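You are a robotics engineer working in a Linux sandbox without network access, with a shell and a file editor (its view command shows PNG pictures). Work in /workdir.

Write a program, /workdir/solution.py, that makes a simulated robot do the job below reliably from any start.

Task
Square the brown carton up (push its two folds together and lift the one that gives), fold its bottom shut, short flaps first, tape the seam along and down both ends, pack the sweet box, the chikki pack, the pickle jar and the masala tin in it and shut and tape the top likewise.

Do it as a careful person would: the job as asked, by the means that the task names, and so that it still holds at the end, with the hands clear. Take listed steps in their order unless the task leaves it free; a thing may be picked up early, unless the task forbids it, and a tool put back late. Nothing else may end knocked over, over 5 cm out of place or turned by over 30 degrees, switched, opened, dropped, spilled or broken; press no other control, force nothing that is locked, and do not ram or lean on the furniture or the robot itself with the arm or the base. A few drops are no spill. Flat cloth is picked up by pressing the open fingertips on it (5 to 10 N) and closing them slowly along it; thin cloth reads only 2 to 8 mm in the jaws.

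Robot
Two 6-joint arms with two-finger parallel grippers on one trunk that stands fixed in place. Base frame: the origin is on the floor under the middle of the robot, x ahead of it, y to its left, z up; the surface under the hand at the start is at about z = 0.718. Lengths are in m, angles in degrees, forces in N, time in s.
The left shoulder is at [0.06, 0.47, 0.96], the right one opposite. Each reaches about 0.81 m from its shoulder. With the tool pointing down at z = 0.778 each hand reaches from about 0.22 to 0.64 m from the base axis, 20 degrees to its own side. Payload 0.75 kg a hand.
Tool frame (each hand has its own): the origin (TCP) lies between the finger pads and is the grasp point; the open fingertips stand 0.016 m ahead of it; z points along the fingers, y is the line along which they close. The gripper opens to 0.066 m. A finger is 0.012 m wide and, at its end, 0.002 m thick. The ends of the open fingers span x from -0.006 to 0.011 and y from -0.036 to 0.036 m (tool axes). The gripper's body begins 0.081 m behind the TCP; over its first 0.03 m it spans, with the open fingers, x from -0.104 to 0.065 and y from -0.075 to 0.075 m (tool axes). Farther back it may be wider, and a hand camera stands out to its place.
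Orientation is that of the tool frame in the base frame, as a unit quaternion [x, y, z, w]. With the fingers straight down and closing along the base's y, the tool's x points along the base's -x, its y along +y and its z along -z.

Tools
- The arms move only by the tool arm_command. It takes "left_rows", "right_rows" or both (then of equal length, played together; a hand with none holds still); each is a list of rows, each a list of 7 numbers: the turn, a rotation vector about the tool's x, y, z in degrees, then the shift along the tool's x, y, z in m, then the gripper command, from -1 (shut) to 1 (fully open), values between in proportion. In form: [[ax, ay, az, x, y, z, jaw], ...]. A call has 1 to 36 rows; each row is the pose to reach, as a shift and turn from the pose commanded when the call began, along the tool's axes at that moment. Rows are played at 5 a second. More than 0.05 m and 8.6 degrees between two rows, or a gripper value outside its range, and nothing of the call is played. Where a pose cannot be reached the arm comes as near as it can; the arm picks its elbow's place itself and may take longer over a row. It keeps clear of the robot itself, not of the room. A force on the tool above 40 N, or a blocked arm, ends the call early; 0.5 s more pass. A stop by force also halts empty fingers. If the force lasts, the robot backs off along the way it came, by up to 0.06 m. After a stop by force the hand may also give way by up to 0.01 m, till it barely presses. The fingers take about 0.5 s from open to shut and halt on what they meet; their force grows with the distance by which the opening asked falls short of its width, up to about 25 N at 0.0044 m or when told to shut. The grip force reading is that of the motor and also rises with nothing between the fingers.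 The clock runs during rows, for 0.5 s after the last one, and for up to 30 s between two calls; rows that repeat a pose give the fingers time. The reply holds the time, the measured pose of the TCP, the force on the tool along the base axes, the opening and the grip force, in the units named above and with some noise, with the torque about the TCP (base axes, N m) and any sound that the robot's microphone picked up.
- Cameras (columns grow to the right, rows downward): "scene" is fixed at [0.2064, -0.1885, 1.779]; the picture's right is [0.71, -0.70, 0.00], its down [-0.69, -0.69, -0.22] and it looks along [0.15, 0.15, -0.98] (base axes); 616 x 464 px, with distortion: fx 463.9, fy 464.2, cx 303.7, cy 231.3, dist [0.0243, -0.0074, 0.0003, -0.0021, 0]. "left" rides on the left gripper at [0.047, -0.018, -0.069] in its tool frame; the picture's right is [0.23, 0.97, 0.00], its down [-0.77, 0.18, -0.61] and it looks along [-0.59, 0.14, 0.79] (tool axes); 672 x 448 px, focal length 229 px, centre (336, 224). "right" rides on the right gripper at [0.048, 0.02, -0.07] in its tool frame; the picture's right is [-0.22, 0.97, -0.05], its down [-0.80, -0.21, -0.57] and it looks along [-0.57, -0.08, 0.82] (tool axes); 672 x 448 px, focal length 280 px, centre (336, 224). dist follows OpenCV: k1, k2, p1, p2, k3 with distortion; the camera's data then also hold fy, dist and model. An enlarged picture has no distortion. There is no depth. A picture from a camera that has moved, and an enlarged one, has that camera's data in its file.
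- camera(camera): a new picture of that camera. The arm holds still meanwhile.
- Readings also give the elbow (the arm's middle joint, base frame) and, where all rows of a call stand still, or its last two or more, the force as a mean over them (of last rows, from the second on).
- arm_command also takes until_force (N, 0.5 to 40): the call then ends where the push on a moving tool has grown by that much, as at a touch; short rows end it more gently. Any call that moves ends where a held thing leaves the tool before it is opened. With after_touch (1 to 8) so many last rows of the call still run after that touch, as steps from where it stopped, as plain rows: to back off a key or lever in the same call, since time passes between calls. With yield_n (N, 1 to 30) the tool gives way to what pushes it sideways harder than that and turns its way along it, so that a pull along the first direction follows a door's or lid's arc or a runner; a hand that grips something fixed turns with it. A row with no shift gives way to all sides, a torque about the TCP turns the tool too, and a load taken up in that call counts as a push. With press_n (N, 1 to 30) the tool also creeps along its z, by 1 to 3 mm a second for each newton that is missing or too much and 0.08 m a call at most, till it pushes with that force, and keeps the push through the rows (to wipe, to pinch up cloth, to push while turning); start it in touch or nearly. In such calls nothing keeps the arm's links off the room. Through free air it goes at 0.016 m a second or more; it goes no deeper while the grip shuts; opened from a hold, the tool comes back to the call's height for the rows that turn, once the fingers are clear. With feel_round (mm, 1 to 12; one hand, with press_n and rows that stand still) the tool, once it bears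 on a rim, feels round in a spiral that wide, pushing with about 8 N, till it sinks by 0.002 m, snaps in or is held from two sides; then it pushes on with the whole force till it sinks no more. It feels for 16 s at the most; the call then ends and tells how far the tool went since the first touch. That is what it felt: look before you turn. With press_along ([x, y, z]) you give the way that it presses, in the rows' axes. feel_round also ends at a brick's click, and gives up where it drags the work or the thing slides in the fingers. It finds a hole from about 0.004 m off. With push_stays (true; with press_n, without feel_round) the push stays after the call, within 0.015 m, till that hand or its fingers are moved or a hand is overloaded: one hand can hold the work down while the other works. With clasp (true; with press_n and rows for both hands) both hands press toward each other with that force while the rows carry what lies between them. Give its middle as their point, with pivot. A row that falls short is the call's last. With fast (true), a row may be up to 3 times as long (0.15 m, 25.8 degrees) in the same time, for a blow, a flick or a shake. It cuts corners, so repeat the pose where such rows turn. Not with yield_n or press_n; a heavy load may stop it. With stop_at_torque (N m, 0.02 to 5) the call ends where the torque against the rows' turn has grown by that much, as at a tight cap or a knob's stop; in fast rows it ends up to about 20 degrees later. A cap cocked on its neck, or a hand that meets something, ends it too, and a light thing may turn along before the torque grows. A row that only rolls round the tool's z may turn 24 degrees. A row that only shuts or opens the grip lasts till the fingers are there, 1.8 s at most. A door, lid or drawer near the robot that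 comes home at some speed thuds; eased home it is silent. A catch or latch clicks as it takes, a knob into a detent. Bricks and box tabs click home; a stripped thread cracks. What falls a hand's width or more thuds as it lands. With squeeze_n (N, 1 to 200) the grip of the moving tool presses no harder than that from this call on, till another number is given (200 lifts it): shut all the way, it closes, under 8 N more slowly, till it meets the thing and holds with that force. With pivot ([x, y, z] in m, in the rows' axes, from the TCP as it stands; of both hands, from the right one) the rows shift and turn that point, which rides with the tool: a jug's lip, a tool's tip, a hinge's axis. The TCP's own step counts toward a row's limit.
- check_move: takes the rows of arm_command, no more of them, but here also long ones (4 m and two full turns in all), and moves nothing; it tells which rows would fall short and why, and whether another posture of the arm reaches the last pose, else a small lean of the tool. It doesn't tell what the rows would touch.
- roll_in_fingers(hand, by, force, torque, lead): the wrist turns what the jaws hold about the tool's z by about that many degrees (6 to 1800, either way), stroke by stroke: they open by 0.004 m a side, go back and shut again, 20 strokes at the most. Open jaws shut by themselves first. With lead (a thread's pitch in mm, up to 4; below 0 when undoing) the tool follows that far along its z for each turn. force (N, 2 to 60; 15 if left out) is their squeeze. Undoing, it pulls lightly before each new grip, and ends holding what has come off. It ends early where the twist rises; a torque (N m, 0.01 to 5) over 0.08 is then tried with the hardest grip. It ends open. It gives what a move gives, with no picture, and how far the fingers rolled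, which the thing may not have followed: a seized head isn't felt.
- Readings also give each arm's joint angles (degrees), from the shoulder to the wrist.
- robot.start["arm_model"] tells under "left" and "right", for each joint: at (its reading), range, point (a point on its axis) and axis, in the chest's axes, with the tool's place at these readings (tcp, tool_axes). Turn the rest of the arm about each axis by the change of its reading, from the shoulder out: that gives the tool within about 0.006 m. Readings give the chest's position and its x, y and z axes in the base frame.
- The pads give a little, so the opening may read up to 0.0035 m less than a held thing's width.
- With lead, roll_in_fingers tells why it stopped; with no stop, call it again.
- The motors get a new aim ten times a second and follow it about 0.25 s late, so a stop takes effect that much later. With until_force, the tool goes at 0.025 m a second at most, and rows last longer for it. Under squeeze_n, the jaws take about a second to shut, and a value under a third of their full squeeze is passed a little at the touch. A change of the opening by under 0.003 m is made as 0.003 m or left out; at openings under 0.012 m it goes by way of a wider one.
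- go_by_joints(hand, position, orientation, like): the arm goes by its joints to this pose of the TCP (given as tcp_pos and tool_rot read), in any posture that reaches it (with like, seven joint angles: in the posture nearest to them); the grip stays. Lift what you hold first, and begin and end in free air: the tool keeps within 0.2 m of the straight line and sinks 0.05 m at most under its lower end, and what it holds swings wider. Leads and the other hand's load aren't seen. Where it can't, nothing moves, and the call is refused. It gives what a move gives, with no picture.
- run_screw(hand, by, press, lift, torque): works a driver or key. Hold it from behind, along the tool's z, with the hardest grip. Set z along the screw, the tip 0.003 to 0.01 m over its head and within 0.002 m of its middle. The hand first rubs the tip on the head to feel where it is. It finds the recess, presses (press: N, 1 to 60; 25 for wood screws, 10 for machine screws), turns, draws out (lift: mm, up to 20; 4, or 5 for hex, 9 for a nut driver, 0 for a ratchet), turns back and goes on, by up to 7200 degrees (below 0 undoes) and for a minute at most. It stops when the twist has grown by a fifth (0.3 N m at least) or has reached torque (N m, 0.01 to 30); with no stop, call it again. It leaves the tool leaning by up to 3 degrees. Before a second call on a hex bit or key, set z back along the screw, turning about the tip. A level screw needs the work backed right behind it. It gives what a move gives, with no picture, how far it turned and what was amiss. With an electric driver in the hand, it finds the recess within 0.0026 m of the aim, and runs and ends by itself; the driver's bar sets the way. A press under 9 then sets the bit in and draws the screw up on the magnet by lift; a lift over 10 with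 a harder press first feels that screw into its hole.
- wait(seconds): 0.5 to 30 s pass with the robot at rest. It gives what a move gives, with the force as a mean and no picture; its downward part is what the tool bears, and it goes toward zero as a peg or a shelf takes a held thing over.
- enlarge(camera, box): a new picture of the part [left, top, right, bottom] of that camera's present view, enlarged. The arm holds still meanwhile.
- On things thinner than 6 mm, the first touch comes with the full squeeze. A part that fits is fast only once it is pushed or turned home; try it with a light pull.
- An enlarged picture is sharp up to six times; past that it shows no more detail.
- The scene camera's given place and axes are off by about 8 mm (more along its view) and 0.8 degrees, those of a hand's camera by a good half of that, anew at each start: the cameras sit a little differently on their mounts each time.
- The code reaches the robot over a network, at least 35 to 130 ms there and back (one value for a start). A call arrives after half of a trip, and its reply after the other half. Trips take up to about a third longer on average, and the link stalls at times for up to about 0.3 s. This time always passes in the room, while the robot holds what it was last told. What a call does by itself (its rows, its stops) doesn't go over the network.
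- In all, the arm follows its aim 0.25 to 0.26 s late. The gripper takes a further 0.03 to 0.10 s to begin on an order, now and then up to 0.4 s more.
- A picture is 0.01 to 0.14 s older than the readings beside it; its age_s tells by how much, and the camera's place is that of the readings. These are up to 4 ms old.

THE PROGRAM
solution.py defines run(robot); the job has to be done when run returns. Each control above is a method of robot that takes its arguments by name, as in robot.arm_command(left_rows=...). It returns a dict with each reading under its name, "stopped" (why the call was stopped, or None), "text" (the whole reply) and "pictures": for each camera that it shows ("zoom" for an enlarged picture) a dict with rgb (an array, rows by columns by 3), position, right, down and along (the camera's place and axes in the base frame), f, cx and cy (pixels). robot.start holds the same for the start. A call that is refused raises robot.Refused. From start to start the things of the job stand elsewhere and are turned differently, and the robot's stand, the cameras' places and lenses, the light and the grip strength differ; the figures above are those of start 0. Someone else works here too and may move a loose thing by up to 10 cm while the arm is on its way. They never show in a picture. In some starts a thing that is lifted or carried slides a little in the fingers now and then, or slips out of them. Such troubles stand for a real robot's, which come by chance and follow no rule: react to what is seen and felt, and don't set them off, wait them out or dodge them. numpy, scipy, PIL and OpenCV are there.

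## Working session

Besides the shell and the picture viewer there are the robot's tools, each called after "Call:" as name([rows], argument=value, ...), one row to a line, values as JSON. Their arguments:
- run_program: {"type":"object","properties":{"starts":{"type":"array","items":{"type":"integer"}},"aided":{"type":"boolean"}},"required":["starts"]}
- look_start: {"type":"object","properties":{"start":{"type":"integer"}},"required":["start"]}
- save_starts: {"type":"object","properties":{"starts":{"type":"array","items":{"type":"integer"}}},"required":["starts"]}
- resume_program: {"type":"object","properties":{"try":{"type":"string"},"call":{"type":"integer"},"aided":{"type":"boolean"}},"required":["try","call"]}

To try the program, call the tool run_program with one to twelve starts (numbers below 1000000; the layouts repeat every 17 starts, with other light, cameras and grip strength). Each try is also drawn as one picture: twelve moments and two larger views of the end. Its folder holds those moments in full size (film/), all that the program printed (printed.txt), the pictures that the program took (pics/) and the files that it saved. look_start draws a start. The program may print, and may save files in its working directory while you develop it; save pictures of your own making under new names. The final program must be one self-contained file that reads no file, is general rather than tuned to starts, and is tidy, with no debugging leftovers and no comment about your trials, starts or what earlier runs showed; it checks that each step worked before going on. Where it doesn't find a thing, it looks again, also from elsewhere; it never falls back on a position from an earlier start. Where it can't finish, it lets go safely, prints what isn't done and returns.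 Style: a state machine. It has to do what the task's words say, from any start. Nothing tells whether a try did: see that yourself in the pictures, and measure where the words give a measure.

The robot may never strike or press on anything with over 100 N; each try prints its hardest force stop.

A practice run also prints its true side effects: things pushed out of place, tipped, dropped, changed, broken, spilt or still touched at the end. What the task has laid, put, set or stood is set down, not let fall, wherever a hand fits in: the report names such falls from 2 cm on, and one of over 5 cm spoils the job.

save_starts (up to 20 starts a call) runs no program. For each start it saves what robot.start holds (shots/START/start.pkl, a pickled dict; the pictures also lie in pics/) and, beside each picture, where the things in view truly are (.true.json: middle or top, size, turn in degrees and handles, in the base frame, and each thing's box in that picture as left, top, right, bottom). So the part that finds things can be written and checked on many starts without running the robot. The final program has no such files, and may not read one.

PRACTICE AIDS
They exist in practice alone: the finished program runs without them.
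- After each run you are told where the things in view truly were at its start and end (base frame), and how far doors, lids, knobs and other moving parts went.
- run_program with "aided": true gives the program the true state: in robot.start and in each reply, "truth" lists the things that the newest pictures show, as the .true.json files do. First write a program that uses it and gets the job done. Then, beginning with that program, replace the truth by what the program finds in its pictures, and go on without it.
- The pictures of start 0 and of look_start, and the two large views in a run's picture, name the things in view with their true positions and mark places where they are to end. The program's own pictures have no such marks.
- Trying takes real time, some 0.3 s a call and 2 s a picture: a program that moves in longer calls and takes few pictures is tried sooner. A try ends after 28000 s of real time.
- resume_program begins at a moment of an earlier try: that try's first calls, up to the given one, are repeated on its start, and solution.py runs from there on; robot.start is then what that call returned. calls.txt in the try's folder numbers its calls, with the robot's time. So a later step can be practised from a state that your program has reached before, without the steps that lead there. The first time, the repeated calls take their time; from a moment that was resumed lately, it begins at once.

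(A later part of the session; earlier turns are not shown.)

Call:
run_program(starts=[14,15,16], aided=true)

```text
start 14: the program ran to its end; ended at 142 s after 77 calls; force stops 0; side effects: none; picture: runs/065_start14/film.png
truly, at the start (base frame, m): brown carton middle [0.339, -0.194, 0.722], turned -103.0 degrees; sweet box middle [0.593, 0.152, 0.739], turned 66.0 degrees; brown carton inside top [0.29, -0.183, 0.799], turned -103.0 degrees; chikki pack middle [0.435, 0.111, 0.734], turned -143.0 degrees; pickle jar middle [0.603, -0.162, 0.75], turned 111.0 degrees; masala tin middle [0.501, -0.078, 0.744], turned 128.0 degrees; brown carton back top flap middle [0.396, -0.362, 0.731], turned to 0.0 degrees (shut 90.0, open 0.0); brown carton back wall middle [0.304, -0.34, 0.731], turned to 178.0 degrees (shut 90.0, open 0.0); brown carton front top flap middle [0.43, -0.216, 0.722], turned to 0.0 degrees (shut 90.0, open 0.0); brown carton left top flap middle [0.434, -0.181, 0.729], turned to 0.0 degrees (shut 90.0, open 0.0); brown carton back bottom flap middle [0.213, -0.319, 0.731], turned to 0.0 degrees (shut 90.0, open 0.0); brown carton left wall middle [0.347, -0.16, 0.729], turned to 2.0 degrees (shut 90.0, open 0.0); red tape gun middle [0.422, -0.675, 0.75], turned 60.0 degrees; brown carton left bottom flap middle [0.259, -0.14, 0.729], turned to 0.0 degrees (shut 90.0, open 0.0); brown carton front bottom flap middle [0.247, -0.173, 0.722], turned to 0.0 degrees (shut 90.0, open 0.0); leaflet middle [0.815, -0.273, 0.853], turned -92.0 degrees
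truly, at the end (base frame, m): brown carton middle [0.339, -0.194, 0.722], turned -103.0 degrees; sweet box middle [0.593, 0.152, 0.739], turned 66.0 degrees; brown carton inside top [0.29, -0.183, 0.799], turned -103.0 degrees; chikki pack middle [0.435, 0.111, 0.734], turned -143.0 degrees; pickle jar middle [0.603, -0.162, 0.75], turned 111.0 degrees; masala tin middle [0.501, -0.078, 0.744], turned 128.0 degrees; red tape gun middle [0.422, -0.675, 0.75], turned 60.0 degrees; brown carton back top flap middle [0.396, -0.362, 0.731], turned to 0.0 degrees (shut 90.0, open 0.0); brown carton back wall middle [0.304, -0.34, 0.731], turned to 178.0 degrees (shut 90.0, open 0.0); brown carton back bottom flap middle [0.213, -0.319, 0.731], turned to 0.0 degrees (shut 90.0, open 0.0)
truly, parts that move: brown carton back top flap turns from 90 (shut) to 0 (open) degrees: 0 at the start, 0 to 0 on the way, 0 at the end; brown carton back wall turns from 90 (shut) to 0 (open) degrees: 178 at the start, 178 to 178 on the way, 178 at the end; brown carton front top flap turns from 90 (shut) to 0 (open) degrees: 0 at the start, 0 to 0 on the way, 0 at the end; brown carton left top flap turns from 90 (shut) to 0 (open) degrees: 0 at the start, 0 to 0 on the way, 0 at the end; brown carton back bottom flap turns from 90 (shut) to 0 (open) degrees: 0 at the start, 0 to 0 on the way, 0 at the end; brown carton left wall turns from 90 (shut) to 0 (open) degrees: 2 at the start, 2 to 2 on the way, 2 at the end; brown carton left bottom flap turns from 90 (shut) to 0 (open) degrees: 0 at the start, 0 to 0 on the way, 0 at the end; brown carton front bottom flap turns from 90 (shut) to 0 (open) degrees: 0 at the start, 0 to 0 on the way, 0 at the end

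start 15: the program ran to its end; ended at 162 s after 79 calls; force stops 0; side effects: none; picture: runs/065_start15/film.png
truly, at the start (base frame, m): brown carton middle [0.335, -0.193, 0.727], turned -95.0 degrees; sweet box middle [0.401, 0.081, 0.744], turned -108.0 degrees; brown carton inside top [0.286, -0.189, 0.804], turned -95.0 degrees; chikki pack middle [0.55, 0.261, 0.74], turned -111.0 degrees; pickle jar middle [0.592, 0.032, 0.756], turned 100.0 degrees; masala tin middle [0.318, 0.06, 0.747], turned 114.0 degrees; brown carton left wall middle [0.339, -0.158, 0.734], turned to 2.0 degrees (shut 90.0, open 0.0); brown carton back wall middle [0.322, -0.342, 0.736], turned to 178.0 degrees (shut 90.0, open 0.0); brown carton back top flap middle [0.416, -0.351, 0.736], turned to 0.0 degrees (shut 90.0, open 0.0); brown carton left bottom flap middle [0.249, -0.15, 0.734], turned to 0.0 degrees (shut 90.0, open 0.0); brown carton front top flap middle [0.429, -0.201, 0.727], turned to 0.0 degrees (shut 90.0, open 0.0); brown carton left top flap middle [0.428, -0.166, 0.734], turned to 0.0 degrees (shut 90.0, open 0.0); brown carton back bottom flap middle [0.229, -0.334, 0.736], turned to 0.0 degrees (shut 90.0, open 0.0); brown carton front bottom flap middle [0.242, -0.185, 0.727], turned to 0.0 degrees (shut 90.0, open 0.0)
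truly, at the end (base frame, m): brown carton middle [0.335, -0.193, 0.727], turned -95.0 degrees; sweet box middle [0.401, 0.081, 0.744], turned -108.0 degrees; brown carton inside top [0.286, -0.189, 0.804], turned -95.0 degrees; chikki pack middle [0.55, 0.261, 0.74], turned -111.0 degrees; pickle jar middle [0.592, 0.032, 0.756], turned 100.0 degrees; masala tin middle [0.318, 0.06, 0.747], turned 114.0 degrees; red tape gun middle [0.44, -0.599, 0.754], turned 42.0 degrees; brown carton back top flap middle [0.416, -0.351, 0.736], turned to 0.0 degrees (shut 90.0, open 0.0); brown carton back wall middle [0.322, -0.342, 0.736], turned to 178.0 degrees (shut 90.0, open 0.0); brown carton back bottom flap middle [0.229, -0.334, 0.736], turned to 0.0 degrees (shut 90.0, open 0.0); brown carton front top flap middle [0.429, -0.201, 0.727], turned to 0.0 degrees (shut 90.0, open 0.0)
truly, parts that move: brown carton left wall turns from 90 (shut) to 0 (open) degrees: 2 at the start, 2 to 2 on the way, 2 at the end; brown carton back wall turns from 90 (shut) to 0 (open) degrees: 178 at the start, 178 to 178 on the way, 178 at the end; brown carton back top flap turns from 90 (shut) to 0 (open) degrees: 0 at the start, 0 to 0 on the way, 0 at the end; brown carton left bottom flap turns from 90 (shut) to 0 (open) degrees: 0 at the start, 0 to 0 on the way, 0 at the end; brown carton front top flap turns from 90 (shut) to 0 (open) degrees: 0 at the start, 0 to 0 on the way, 0 at the end; brown carton left top flap turns from 90 (shut) to 0 (open) degrees: 0 at the start, 0 to 0 on the way, 0 at the end; brown carton back bottom flap turns from 90 (shut) to 0 (open) degrees: 0 at the start, 0 to 0 on the way, 0 at the end; brown carton front bottom flap turns from 90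 (shut) to 0 (open) degrees: 0 at the start, 0 to 0 on the way, 0 at the end

start 16: the program ran to its end; ended at 164 s after 78 calls; force stops 0; side effects: none; picture: runs/065_start16/film.png
truly, at the start (base frame, m): brown carton middle [0.394, -0.093, 0.716], turned -82.0 degrees; sweet box middle [0.416, 0.066, 0.732], turned -168.0 degrees; brown carton inside top [0.344, -0.1, 0.793], turned -82.0 degrees; chikki pack middle [0.444, 0.218, 0.728], turned -6.0 degrees; pickle jar middle [0.286, 0.163, 0.744], turned 24.0 degrees; masala tin middle [0.553, 0.075, 0.737], turned -136.0 degrees; brown carton left bottom flap middle [0.3, -0.071, 0.723], turned to 0.0 degrees (shut 90.0, open 0.0); brown carton front bottom flap middle [0.301, -0.106, 0.716], turned to 0.0 degrees (shut 90.0, open 0.0); brown carton left wall middle [0.389, -0.058, 0.723], turned to 2.0 degrees (shut 90.0, open 0.0); brown carton back bottom flap middle [0.321, -0.255, 0.725], turned to 0.0 degrees (shut 90.0, open 0.0); brown carton back wall middle [0.414, -0.242, 0.725], turned to 178.0 degrees (shut 90.0, open 0.0); brown carton left top flap middle [0.478, -0.046, 0.723], turned to 0.0 degrees (shut 90.0, open 0.0); brown carton front top flap middle [0.487, -0.08, 0.716], turned to 0.0 degrees (shut 90.0, open 0.0); brown carton back top flap middle [0.507, -0.229, 0.725], turned to 0.0 degrees (shut 90.0, open 0.0)
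truly, at the end (base frame, m): brown carton middle [0.394, -0.093, 0.716], turned -82.0 degrees; sweet box middle [0.416, 0.066, 0.732], turned -168.0 degrees; brown carton inside top [0.344, -0.1, 0.793], turned -82.0 degrees; chikki pack middle [0.444, 0.218, 0.728], turned -6.0 degrees; pickle jar middle [0.286, 0.163, 0.744], turned 24.0 degrees; masala tin middle [0.553, 0.075, 0.737], turned -136.0 degrees; red tape gun middle [0.585, -0.372, 0.744], turned 10.0 degrees; brown carton right top flap middle [0.508, -0.264, 0.719], turned to -0.0 degrees (shut 90.0, open 0.0); brown carton back top flap middle [0.507, -0.229, 0.725], turned to 0.0 degrees (shut 90.0, open 0.0); brown carton back wall middle [0.414, -0.242, 0.725], turned to 178.0 degrees (shut 90.0, open 0.0); brown carton back bottom flap middle [0.321, -0.255, 0.725], turned to 0.0 degrees (shut 90.0, open 0.0); leaflet middle [0.84, -0.144, 0.847], turned -83.0 degrees; brown carton front top flap middle [0.487, -0.08, 0.716], turned to 0.0 degrees (shut 90.0, open 0.0)
truly, parts that move: brown carton left bottom flap turns from 90 (shut) to 0 (open) degrees: 0 at the start, 0 to 0 on the way, 0 at the end; brown carton front bottom flap turns from 90 (shut) to 0 (open) degrees: 0 at the start, 0 to 0 on the way, 0 at the end; brown carton left wall turns from 90 (shut) to 0 (open) degrees: 2 at the start, 2 to 2 on the way, 2 at the end; brown carton back bottom flap turns from 90 (shut) to 0 (open) degrees: 0 at the start, 0 to 0 on the way, 0 at the end; brown carton back wall turns from 90 (shut) to 0 (open) degrees: 178 at the start, 178 to 178 on the way, 178 at the end; brown carton left top flap turns from 90 (shut) to 0 (open) degrees: 0 at the start, 0 to 0 on the way, 0 at the end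; brown carton front top flap turns from 90 (shut) to 0 (open) degrees: 0 at the start, 0 to 0 on the way, 0 at the end; brown carton back top flap turns from 90 (shut) to 0 (open) degrees: 0 at the start, 0 to 0 on the way, 0 at the end
```

```bash
cd /workdir && ls && wc -l src/*.py
```

```text
dry.py
dry2.py
dv.py
exp
mk.py
mont.py
old
pics
runs
shots
show.sh
solution.py
src
start0
tmp
tr.py
  310 src/arms.py
   66 src/arms0.py
  240 src/dev.py
    2 src/devcal.py
   46 src/eyes.py
  136 src/kin.py
  193 src/vis.py
  993 total
```

```bash
cd /workdir && cat src/kin.py src/vis.py
```

```text
import math

import cv2
import numpy as np
from scipy import ndimage, optimize
from scipy.spatial.transform import Rotation

HANDS = ('left', 'right')
SIDE = {'left': 1.0, 'right': -1.0}
EX, EY, EZ = np.eye(3)


# ---------------------------------------------------------------- geometry

def vec(*a):
    return np.array(a, float)


def unit(v):
    v = np.asarray(v, float)
    return v / np.linalg.norm(v)


def sind(a):
    return math.sin(math.radians(a))


def cosd(a):
    return math.cos(math.radians(a))


def wrap(a):
    return (a + 180.0) % 360.0 - 180.0


def heading(v):
    return math.degrees(math.atan2(v[1], v[0]))


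def rot(axis, deg):
    return cv2.Rodrigues(unit(axis) * math.radians(deg))[0]


def rotvec(R):
    return Rotation.from_matrix(R).as_rotvec(degrees=True)


def pose(p=(0, 0, 0), R=None):
    T = np.eye(4)
    T[:3, 3] = p
    if R is not None:
        T[:3, :3] = R
    return T


def inv(T):
    return pose(-T[:3, :3].T @ T[:3, 3], T[:3, :3].T)


def apply(T, pts):
    return np.asarray(pts, float) @ T[:3, :3].T + T[:3, 3]


def shifted(T, d):
    return pose(T[:3, 3] + d, T[:3, :3])


def turned(T, point, axis, deg):
    R = rot(axis, deg)
    return pose(point + R @ (T[:3, 3] - point), R @ T[:3, :3])


def axes(z, y):
    """Tool axes with the fingers along z, closing as nearly along y as can be."""
    z = unit(z)
    y = unit(y - z * np.dot(y, z))
    return np.column_stack([np.cross(y, z), y, z])


def placed(R, own, at):
    """The pose with axes R that brings its own point `own` to `at`."""
    return pose(np.asarray(at, float) - R @ np.asarray(own, float), R)


def gap(A, B):
    """Distance and angle between two poses."""
    return np.linalg.norm(A[:3, 3] - B[:3, 3]), np.linalg.norm(rotvec(A[:3, :3].T @ B[:3, :3]))


def blend(A, B, t):
    r = np.radians(rotvec(A[:3, :3].T @ B[:3, :3])) * t
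    return pose(A[:3, 3] * (1 - t) + B[:3, 3] * t, A[:3, :3] @ cv2.Rodrigues(r)[0])


# ---------------------------------------------------------------- kinematics

UPPER_ARM, FOREARM, HAND_LEN, ELBOW_SKEW = 0.30594, 0.3, 0.2, 11.31
JOINT_LO = vec(-175, -104, 2, -175, -105, -175)
JOINT_HI = vec(175, 70, 178, 175, 126, 175)


def shoulder(hand):
    return vec(0.06, 0.47 * SIDE[hand], 0.96)


def forward(hand, q):
    """Tool pose, elbow and wrist for six joint angles."""
    s = SIDE[hand]
    R = rot(EZ, -s * q[0])
    elbow = shoulder(hand) + R @ rot(EY, q[1] + ELBOW_SKEW) @ EZ * UPPER_ARM
    R = R @ rot(EY, q[1] + q[2])
    wrist = elbow + R @ EZ * FOREARM
    R = R @ rot(EZ, -s * q[3]) @ rot(EY, q[4]) @ rot(EZ, -s * q[5])
    return pose(wrist + R @ EZ * HAND_LEN, R), elbow, wrist


def postures(hand, T):
    """The two elbow-up joint solutions for a tool pose (none if it is out of reach)."""
    s = SIDE[hand]
    w = T[:3, 3] - T[:3, 2] * HAND_LEN - shoulder(hand)
    d = np.linalg.norm(w)
    if not 0.05 < d < UPPER_ARM + FOREARM - 1e-4:
        return []
    lift = math.degrees(math.acos((UPPER_ARM ** 2 + d * d - FOREARM ** 2) / (2 * UPPER_ARM * d)))
    bend = 180 - math.degrees(math.acos((UPPER_ARM ** 2 + FOREARM ** 2 - d * d) / (2 * UPPER_ARM * FOREARM)))
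    upper = math.degrees(math.atan2(math.hypot(w[0], w[1]), w[2])) - lift
    M = (rot(EZ, heading(w)) @ rot(EY, upper + bend)).T @ T[:3, :3]
    b = math.degrees(math.acos(max(-1.0, min(1.0, M[2, 2]))))
    a, c = heading(M[:2, 2]), heading((-M[2, 0], M[2, 1]))
    arm = [-s * heading(w), upper - ELBOW_SKEW, bend + ELBOW_SKEW]
    return [vec(*arm, wrap(-s * a), b, wrap(-s * c)), vec(*arm, wrap(180 - s * a), -b, wrap(180 - s * c))]


def slack(q):
    """Degrees to the nearest joint limit."""
    return min((q - JOINT_LO).min(), (JOINT_HI - q).min())


# ---------------------------------------------------------------- shapes

LONG, WIDE, BOARD, FLAP = 0.22, 0.15, 0.0037, 0.0755
LONG_RIM, SHORT_RIM = 0.0557, 0.0518


def block(xs, ys, zs):
    return np.array([(x, y, z) for x in xs for y in ys for z in zs], float)


def drum(radius, zs, centre=(0.0, 0.0), n=28):
    a = np.arange(n) * 2 * math.pi / n
    ring = np.c_[np.cos(a), np.sin(a)] * radius + centre
    return np.vstack([np.c_[ring, np.full(n, z)] for z in zs])


def carton_parts(opening=90.0, top=(0, 0, 0, 0), bottom=(0, 0, 0, 0)):
    """The four walls, four top flaps and four bottom flaps, as corner sets.

    The frame is that of the squared carton: origin in its middle, x along the seam, z to the top.
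    The order is +y, +x, -y, -x; the +y wall stays put as the opening angle changes."""
    rise = vec(cosd(opening), -sind(opening), 0) * WIDE
    a, b = vec(-LONG / 2, WIDE / 2, 0), vec(LONG / 2, WIDE / 2, 0)
    folds = [a, b, b + rise, a + rise, a]
    walls, tops, bottoms = [], [], []
    for i in range(4):
        along = unit(folds[i + 1] - folds[i])
        T = pose((folds[i] + folds[i + 1]) / 2, np.column_stack([along, (-along[1], along[0], 0), EZ]))
        half, rim = ((LONG / 2, LONG_RIM), (WIDE / 2, SHORT_RIM))[i % 2]
        walls.append(apply(T, block((-half, half), (0, BOARD), (-rim, rim))))
        leaf = block((0.003 - half, half - 0.003), (-BOARD / 2, BOARD / 2), (0, FLAP))
        for out, angle, up in ((tops, top[i], 1), (bottoms, bottom[i], -1)):
            out.append(apply(T, (leaf @ rot(EX, angle).T + (0, BOARD / 2, rim)) * (1, 1, up)))
    return walls + tops + bottoms


def lying(x, y, yaw, table):
    """The carton's frame when its +y wall lies on the table with its middle at x, y."""
    return pose((x, y, table + BOARD + WIDE / 2), rot(EZ, yaw) @ rot(EX, -90))


# ---------------------------------------------------------------- pictures

class View:
    """A picture with its camera."""

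    def __init__(self, picture):
        self.rgb = np.asarray(picture['rgb']).astype(np.float32)
        self.focal = vec(picture['f'], picture.get('fy', picture['f']))
        self.centre = vec(picture['cx'], picture['cy']) - 0.5
        self.dist = picture.get('dist')
        u, _, vt = np.linalg.svd(np.column_stack([picture[k] for k in ('right', 'down', 'along')]))
        self.given = pose(picture['position'], u @ vt)
        self.pose = self.given
        self.white = np.zeros(2)
        self.hidden = np.zeros(self.rgb.shape[:2], np.uint8)
        logs = np.log(cv2.GaussianBlur(self.rgb, (0, 0), 0.8) + 4.0)
        self.tint = logs[..., :2] - logs[..., 1:]

    def project(self, pts, camera=None):
        c = apply(inv(self.pose if camera is None else camera), pts)
        xy = c[..., :2] / np.maximum(c[..., 2:], 0.004)
        if self.dist is not None:
            k1, k2, p1, p2, k3 = self.dist
            x, y = xy[..., 0], xy[..., 1]
            r = np.minimum(x * x + y * y, 2.0)
            g = 1 + r * (k1 + r * (k2 + r * k3))
            xy = np.stack([x * g + 2 * p1 * x * y + p2 * (r + 2 * x * x),
                           y * g + p1 * (r + 2 * y * y) + 2 * p2 * x * y], -1)
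        return xy * self.focal + self.centre

    def rays(self, px):
        xy = (np.asarray(px, float).reshape(-1, 2) - self.centre) / self.focal
        if self.dist is not None:
            xy = cv2.undistortPoints(xy[:, None], np.eye(3), np.asarray(self.dist, float))[:, 0]
        return np.c_[xy, np.ones(len(xy))] @ self.pose[:3, :3].T

    def on_level(self, px, z):
        d, o = self.rays(px), self.pose[:3, 3]
        return o + d * ((z - o[2]) / d[:, 2:])


def sample(image, px, outside=0.0):
    px = np.clip(px, -3e4, 3e4).astype(np.float32)
    return cv2.remap(image, px[..., 0], px[..., 1], cv2.INTER_LINEAR, borderMode=cv2.BORDER_CONSTANT, borderValue=outside)


def outline(view, parts, spacing=5.0):
    """Points on the outline of convex parts: the two corners they lie between, how far along, pixel and normal."""
    h, w = view.hidden.shape
    back = inv(view.pose)
    hulls, found, first = [], [], 0
    for k, part in enumerate(parts):
        depth = apply(back, part)[:, 2]
        px = view.project(part)
        ring = cv2.convexHull(px.astype(np.float32), returnPoints=False)[:, 0]
        side = px[np.roll(ring, -1)] - px[ring]
        length = np.linalg.norm(side, axis=1) + 1e-9
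        normal = np.c_[side[:, 1], -side[:, 0]] / length[:, None]
        hulls.append((normal, (normal * px[ring]).sum(1)))
        for i, j, n, size in zip(ring, np.roll(ring, -1), normal, length):
            count = min(int(size / spacing + 0.6), 150)
            if count and min(depth[i], depth[j]) > 0.004:
                s = (np.arange(count) + 0.5) / count
                t = s * depth[i] / (s * depth[i] + (1 - s) * depth[j])
                found.append(np.c_[np.full((count, 3), (k, first + i, first + j)), t, np.tile(n, (count, 1))])
        first += len(part)
    if not found:
        return np.zeros((0, 2), int), np.zeros((0, 1)), np.zeros((0, 2)), np.zeros((0, 2))
    found = np.vstack(found)
    ends, t, normal = found[:, 1:3].astype(int), found[:, 3:4], found[:, 4:]
    corners = np.vstack(parts)
    px = view.project(corners[ends[:, 0]] * (1 - t) + corners[ends[:, 1]] * t)
    keep = (px > 3).all(1) & (px < (w - 4, h - 4)).all(1)
    for k, (n, c) in enumerate(hulls):
        for out in (0.3, 4.0):
            keep &= (found[:, 0] == k) | (((px + out * normal) @ n.T - c).max(1) > 0)
    return ends[keep], t[keep], px[keep], normal[keep]


def find_edges(view, member, px, normal, reach):
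    """Along each normal, the place where the thing's colour ends, and whether there is one."""
    band = 4
    steps = np.arange(-reach - band - 1, reach + band + 2)
    line = px[:, None] + steps[None, :, None] * normal[:, None]
    total = np.cumsum(sample(member, line), 1)
    at = np.arange(band + 1, len(steps) - band - 1)
    drop = (total[:, at - 1] - total[:, at - 1 - band] - total[:, at + band] + total[:, at]) / band
    blocked = ndimage.maximum_filter1d(sample(view.hidden, line, 1), 2 * band + 1, axis=1)[:, at] > 0
    drop[blocked] = 0
    best = np.argmax(drop * (1 - 0.3 * (steps[at] / reach) ** 2), 1)
    rows = np.arange(len(px))
    fine = steps[at][best][:, None] + np.arange(-3.5, 3.6, 0.5)
    colour = sample(view.rgb, px[:, None] + fine[..., None] * normal[:, None])
    change = np.linalg.norm(colour[:, 2:] - colour[:, :-2], axis=2)
    change = np.maximum(change - 0.6 * change.max(1, keepdims=True), 0) + 1e-6
    offset = (fine[:, 1:-1] * change).sum(1) / change.sum(1)
    return px + offset[:, None] * normal, drop[rows, best] > 0.35, ~blocked[:, reach]


def fit_outline(model, start, spread, sights, reaches=(24, 12, 6, 4)):
    """Fit a shape's parameters to its outline in some pictures.

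    model(p) gives the convex parts and each picture's camera pose; sights pairs views with colour maps.
    Returns the parameters, the share of the visible outline that fits, and the edges that were found."""
    start, spread = np.asarray(start, float), np.asarray(spread, float)
    x = np.zeros(len(start))
    for reach in reaches:
        parts, cameras = model(start + x * spread)
        edges, seen = [], 0
        for (view, member), camera in zip(sights, cameras):
            view.pose = camera
            ends, t, px, normal = outline(view, parts)
            if len(px):
                px, good, open_to_view = find_edges(view, member, px, normal, reach)
                seen += (good | open_to_view).sum()
                ends, t, px, normal = ends[good], t[good], px[good], normal[good]
            edges.append((ends, t, px, normal))
        if sum(len(e[1]) for e in edges) < 8:
            return start, 0.0, edges

        def misses(x):
            parts, cameras = model(start + x * spread)
            c = np.vstack(parts)
            return np.concatenate([((view.project(c[ends[:, 0]] * (1 - t) + c[ends[:, 1]] * t, camera) - px) * normal).sum(1)
                                   for (view, _), camera, (ends, t, px, normal) in zip(sights, cameras, edges)])

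        x, miss = solve(misses, x, max(0.8, reach / 5))
    return start + x * spread, float((np.abs(miss) < 2.0).sum() / max(seen, 1)), edges


def solve(misses, x, scale, rounds=3):
    """Robust least squares of misses(x) / scale, with a unit prior on x."""
    for _ in range(rounds):
        r = misses(x)
        J = np.column_stack([(misses(x + 1e-3 * e) - r) / 1e-3 for e in np.eye(len(x))])
        step = np.zeros(len(x))
        for soft in (4, 2, 1, 1):
            weight = 0.25 / (scale ** 2 + ((r + J @ step) / soft) ** 2)
            step = np.linalg.solve(J.T @ (J * weight[:, None]) + np.eye(len(x)), -J.T @ (weight * r) - x)
        x = x + step
    return x, misses(x)


def ramp(x, lo, hi):
    return np.clip((x - lo) / (hi - lo), 0, 1).astype(np.float32)


def card_map(view):
    a, b = np.moveaxis(view.tint - view.white, 2, 0)
    return ramp(a + b, 0.2, 0.45) * ramp(b, 0.05, 0.15) * ramp(a, 0.04, 0.12)
```

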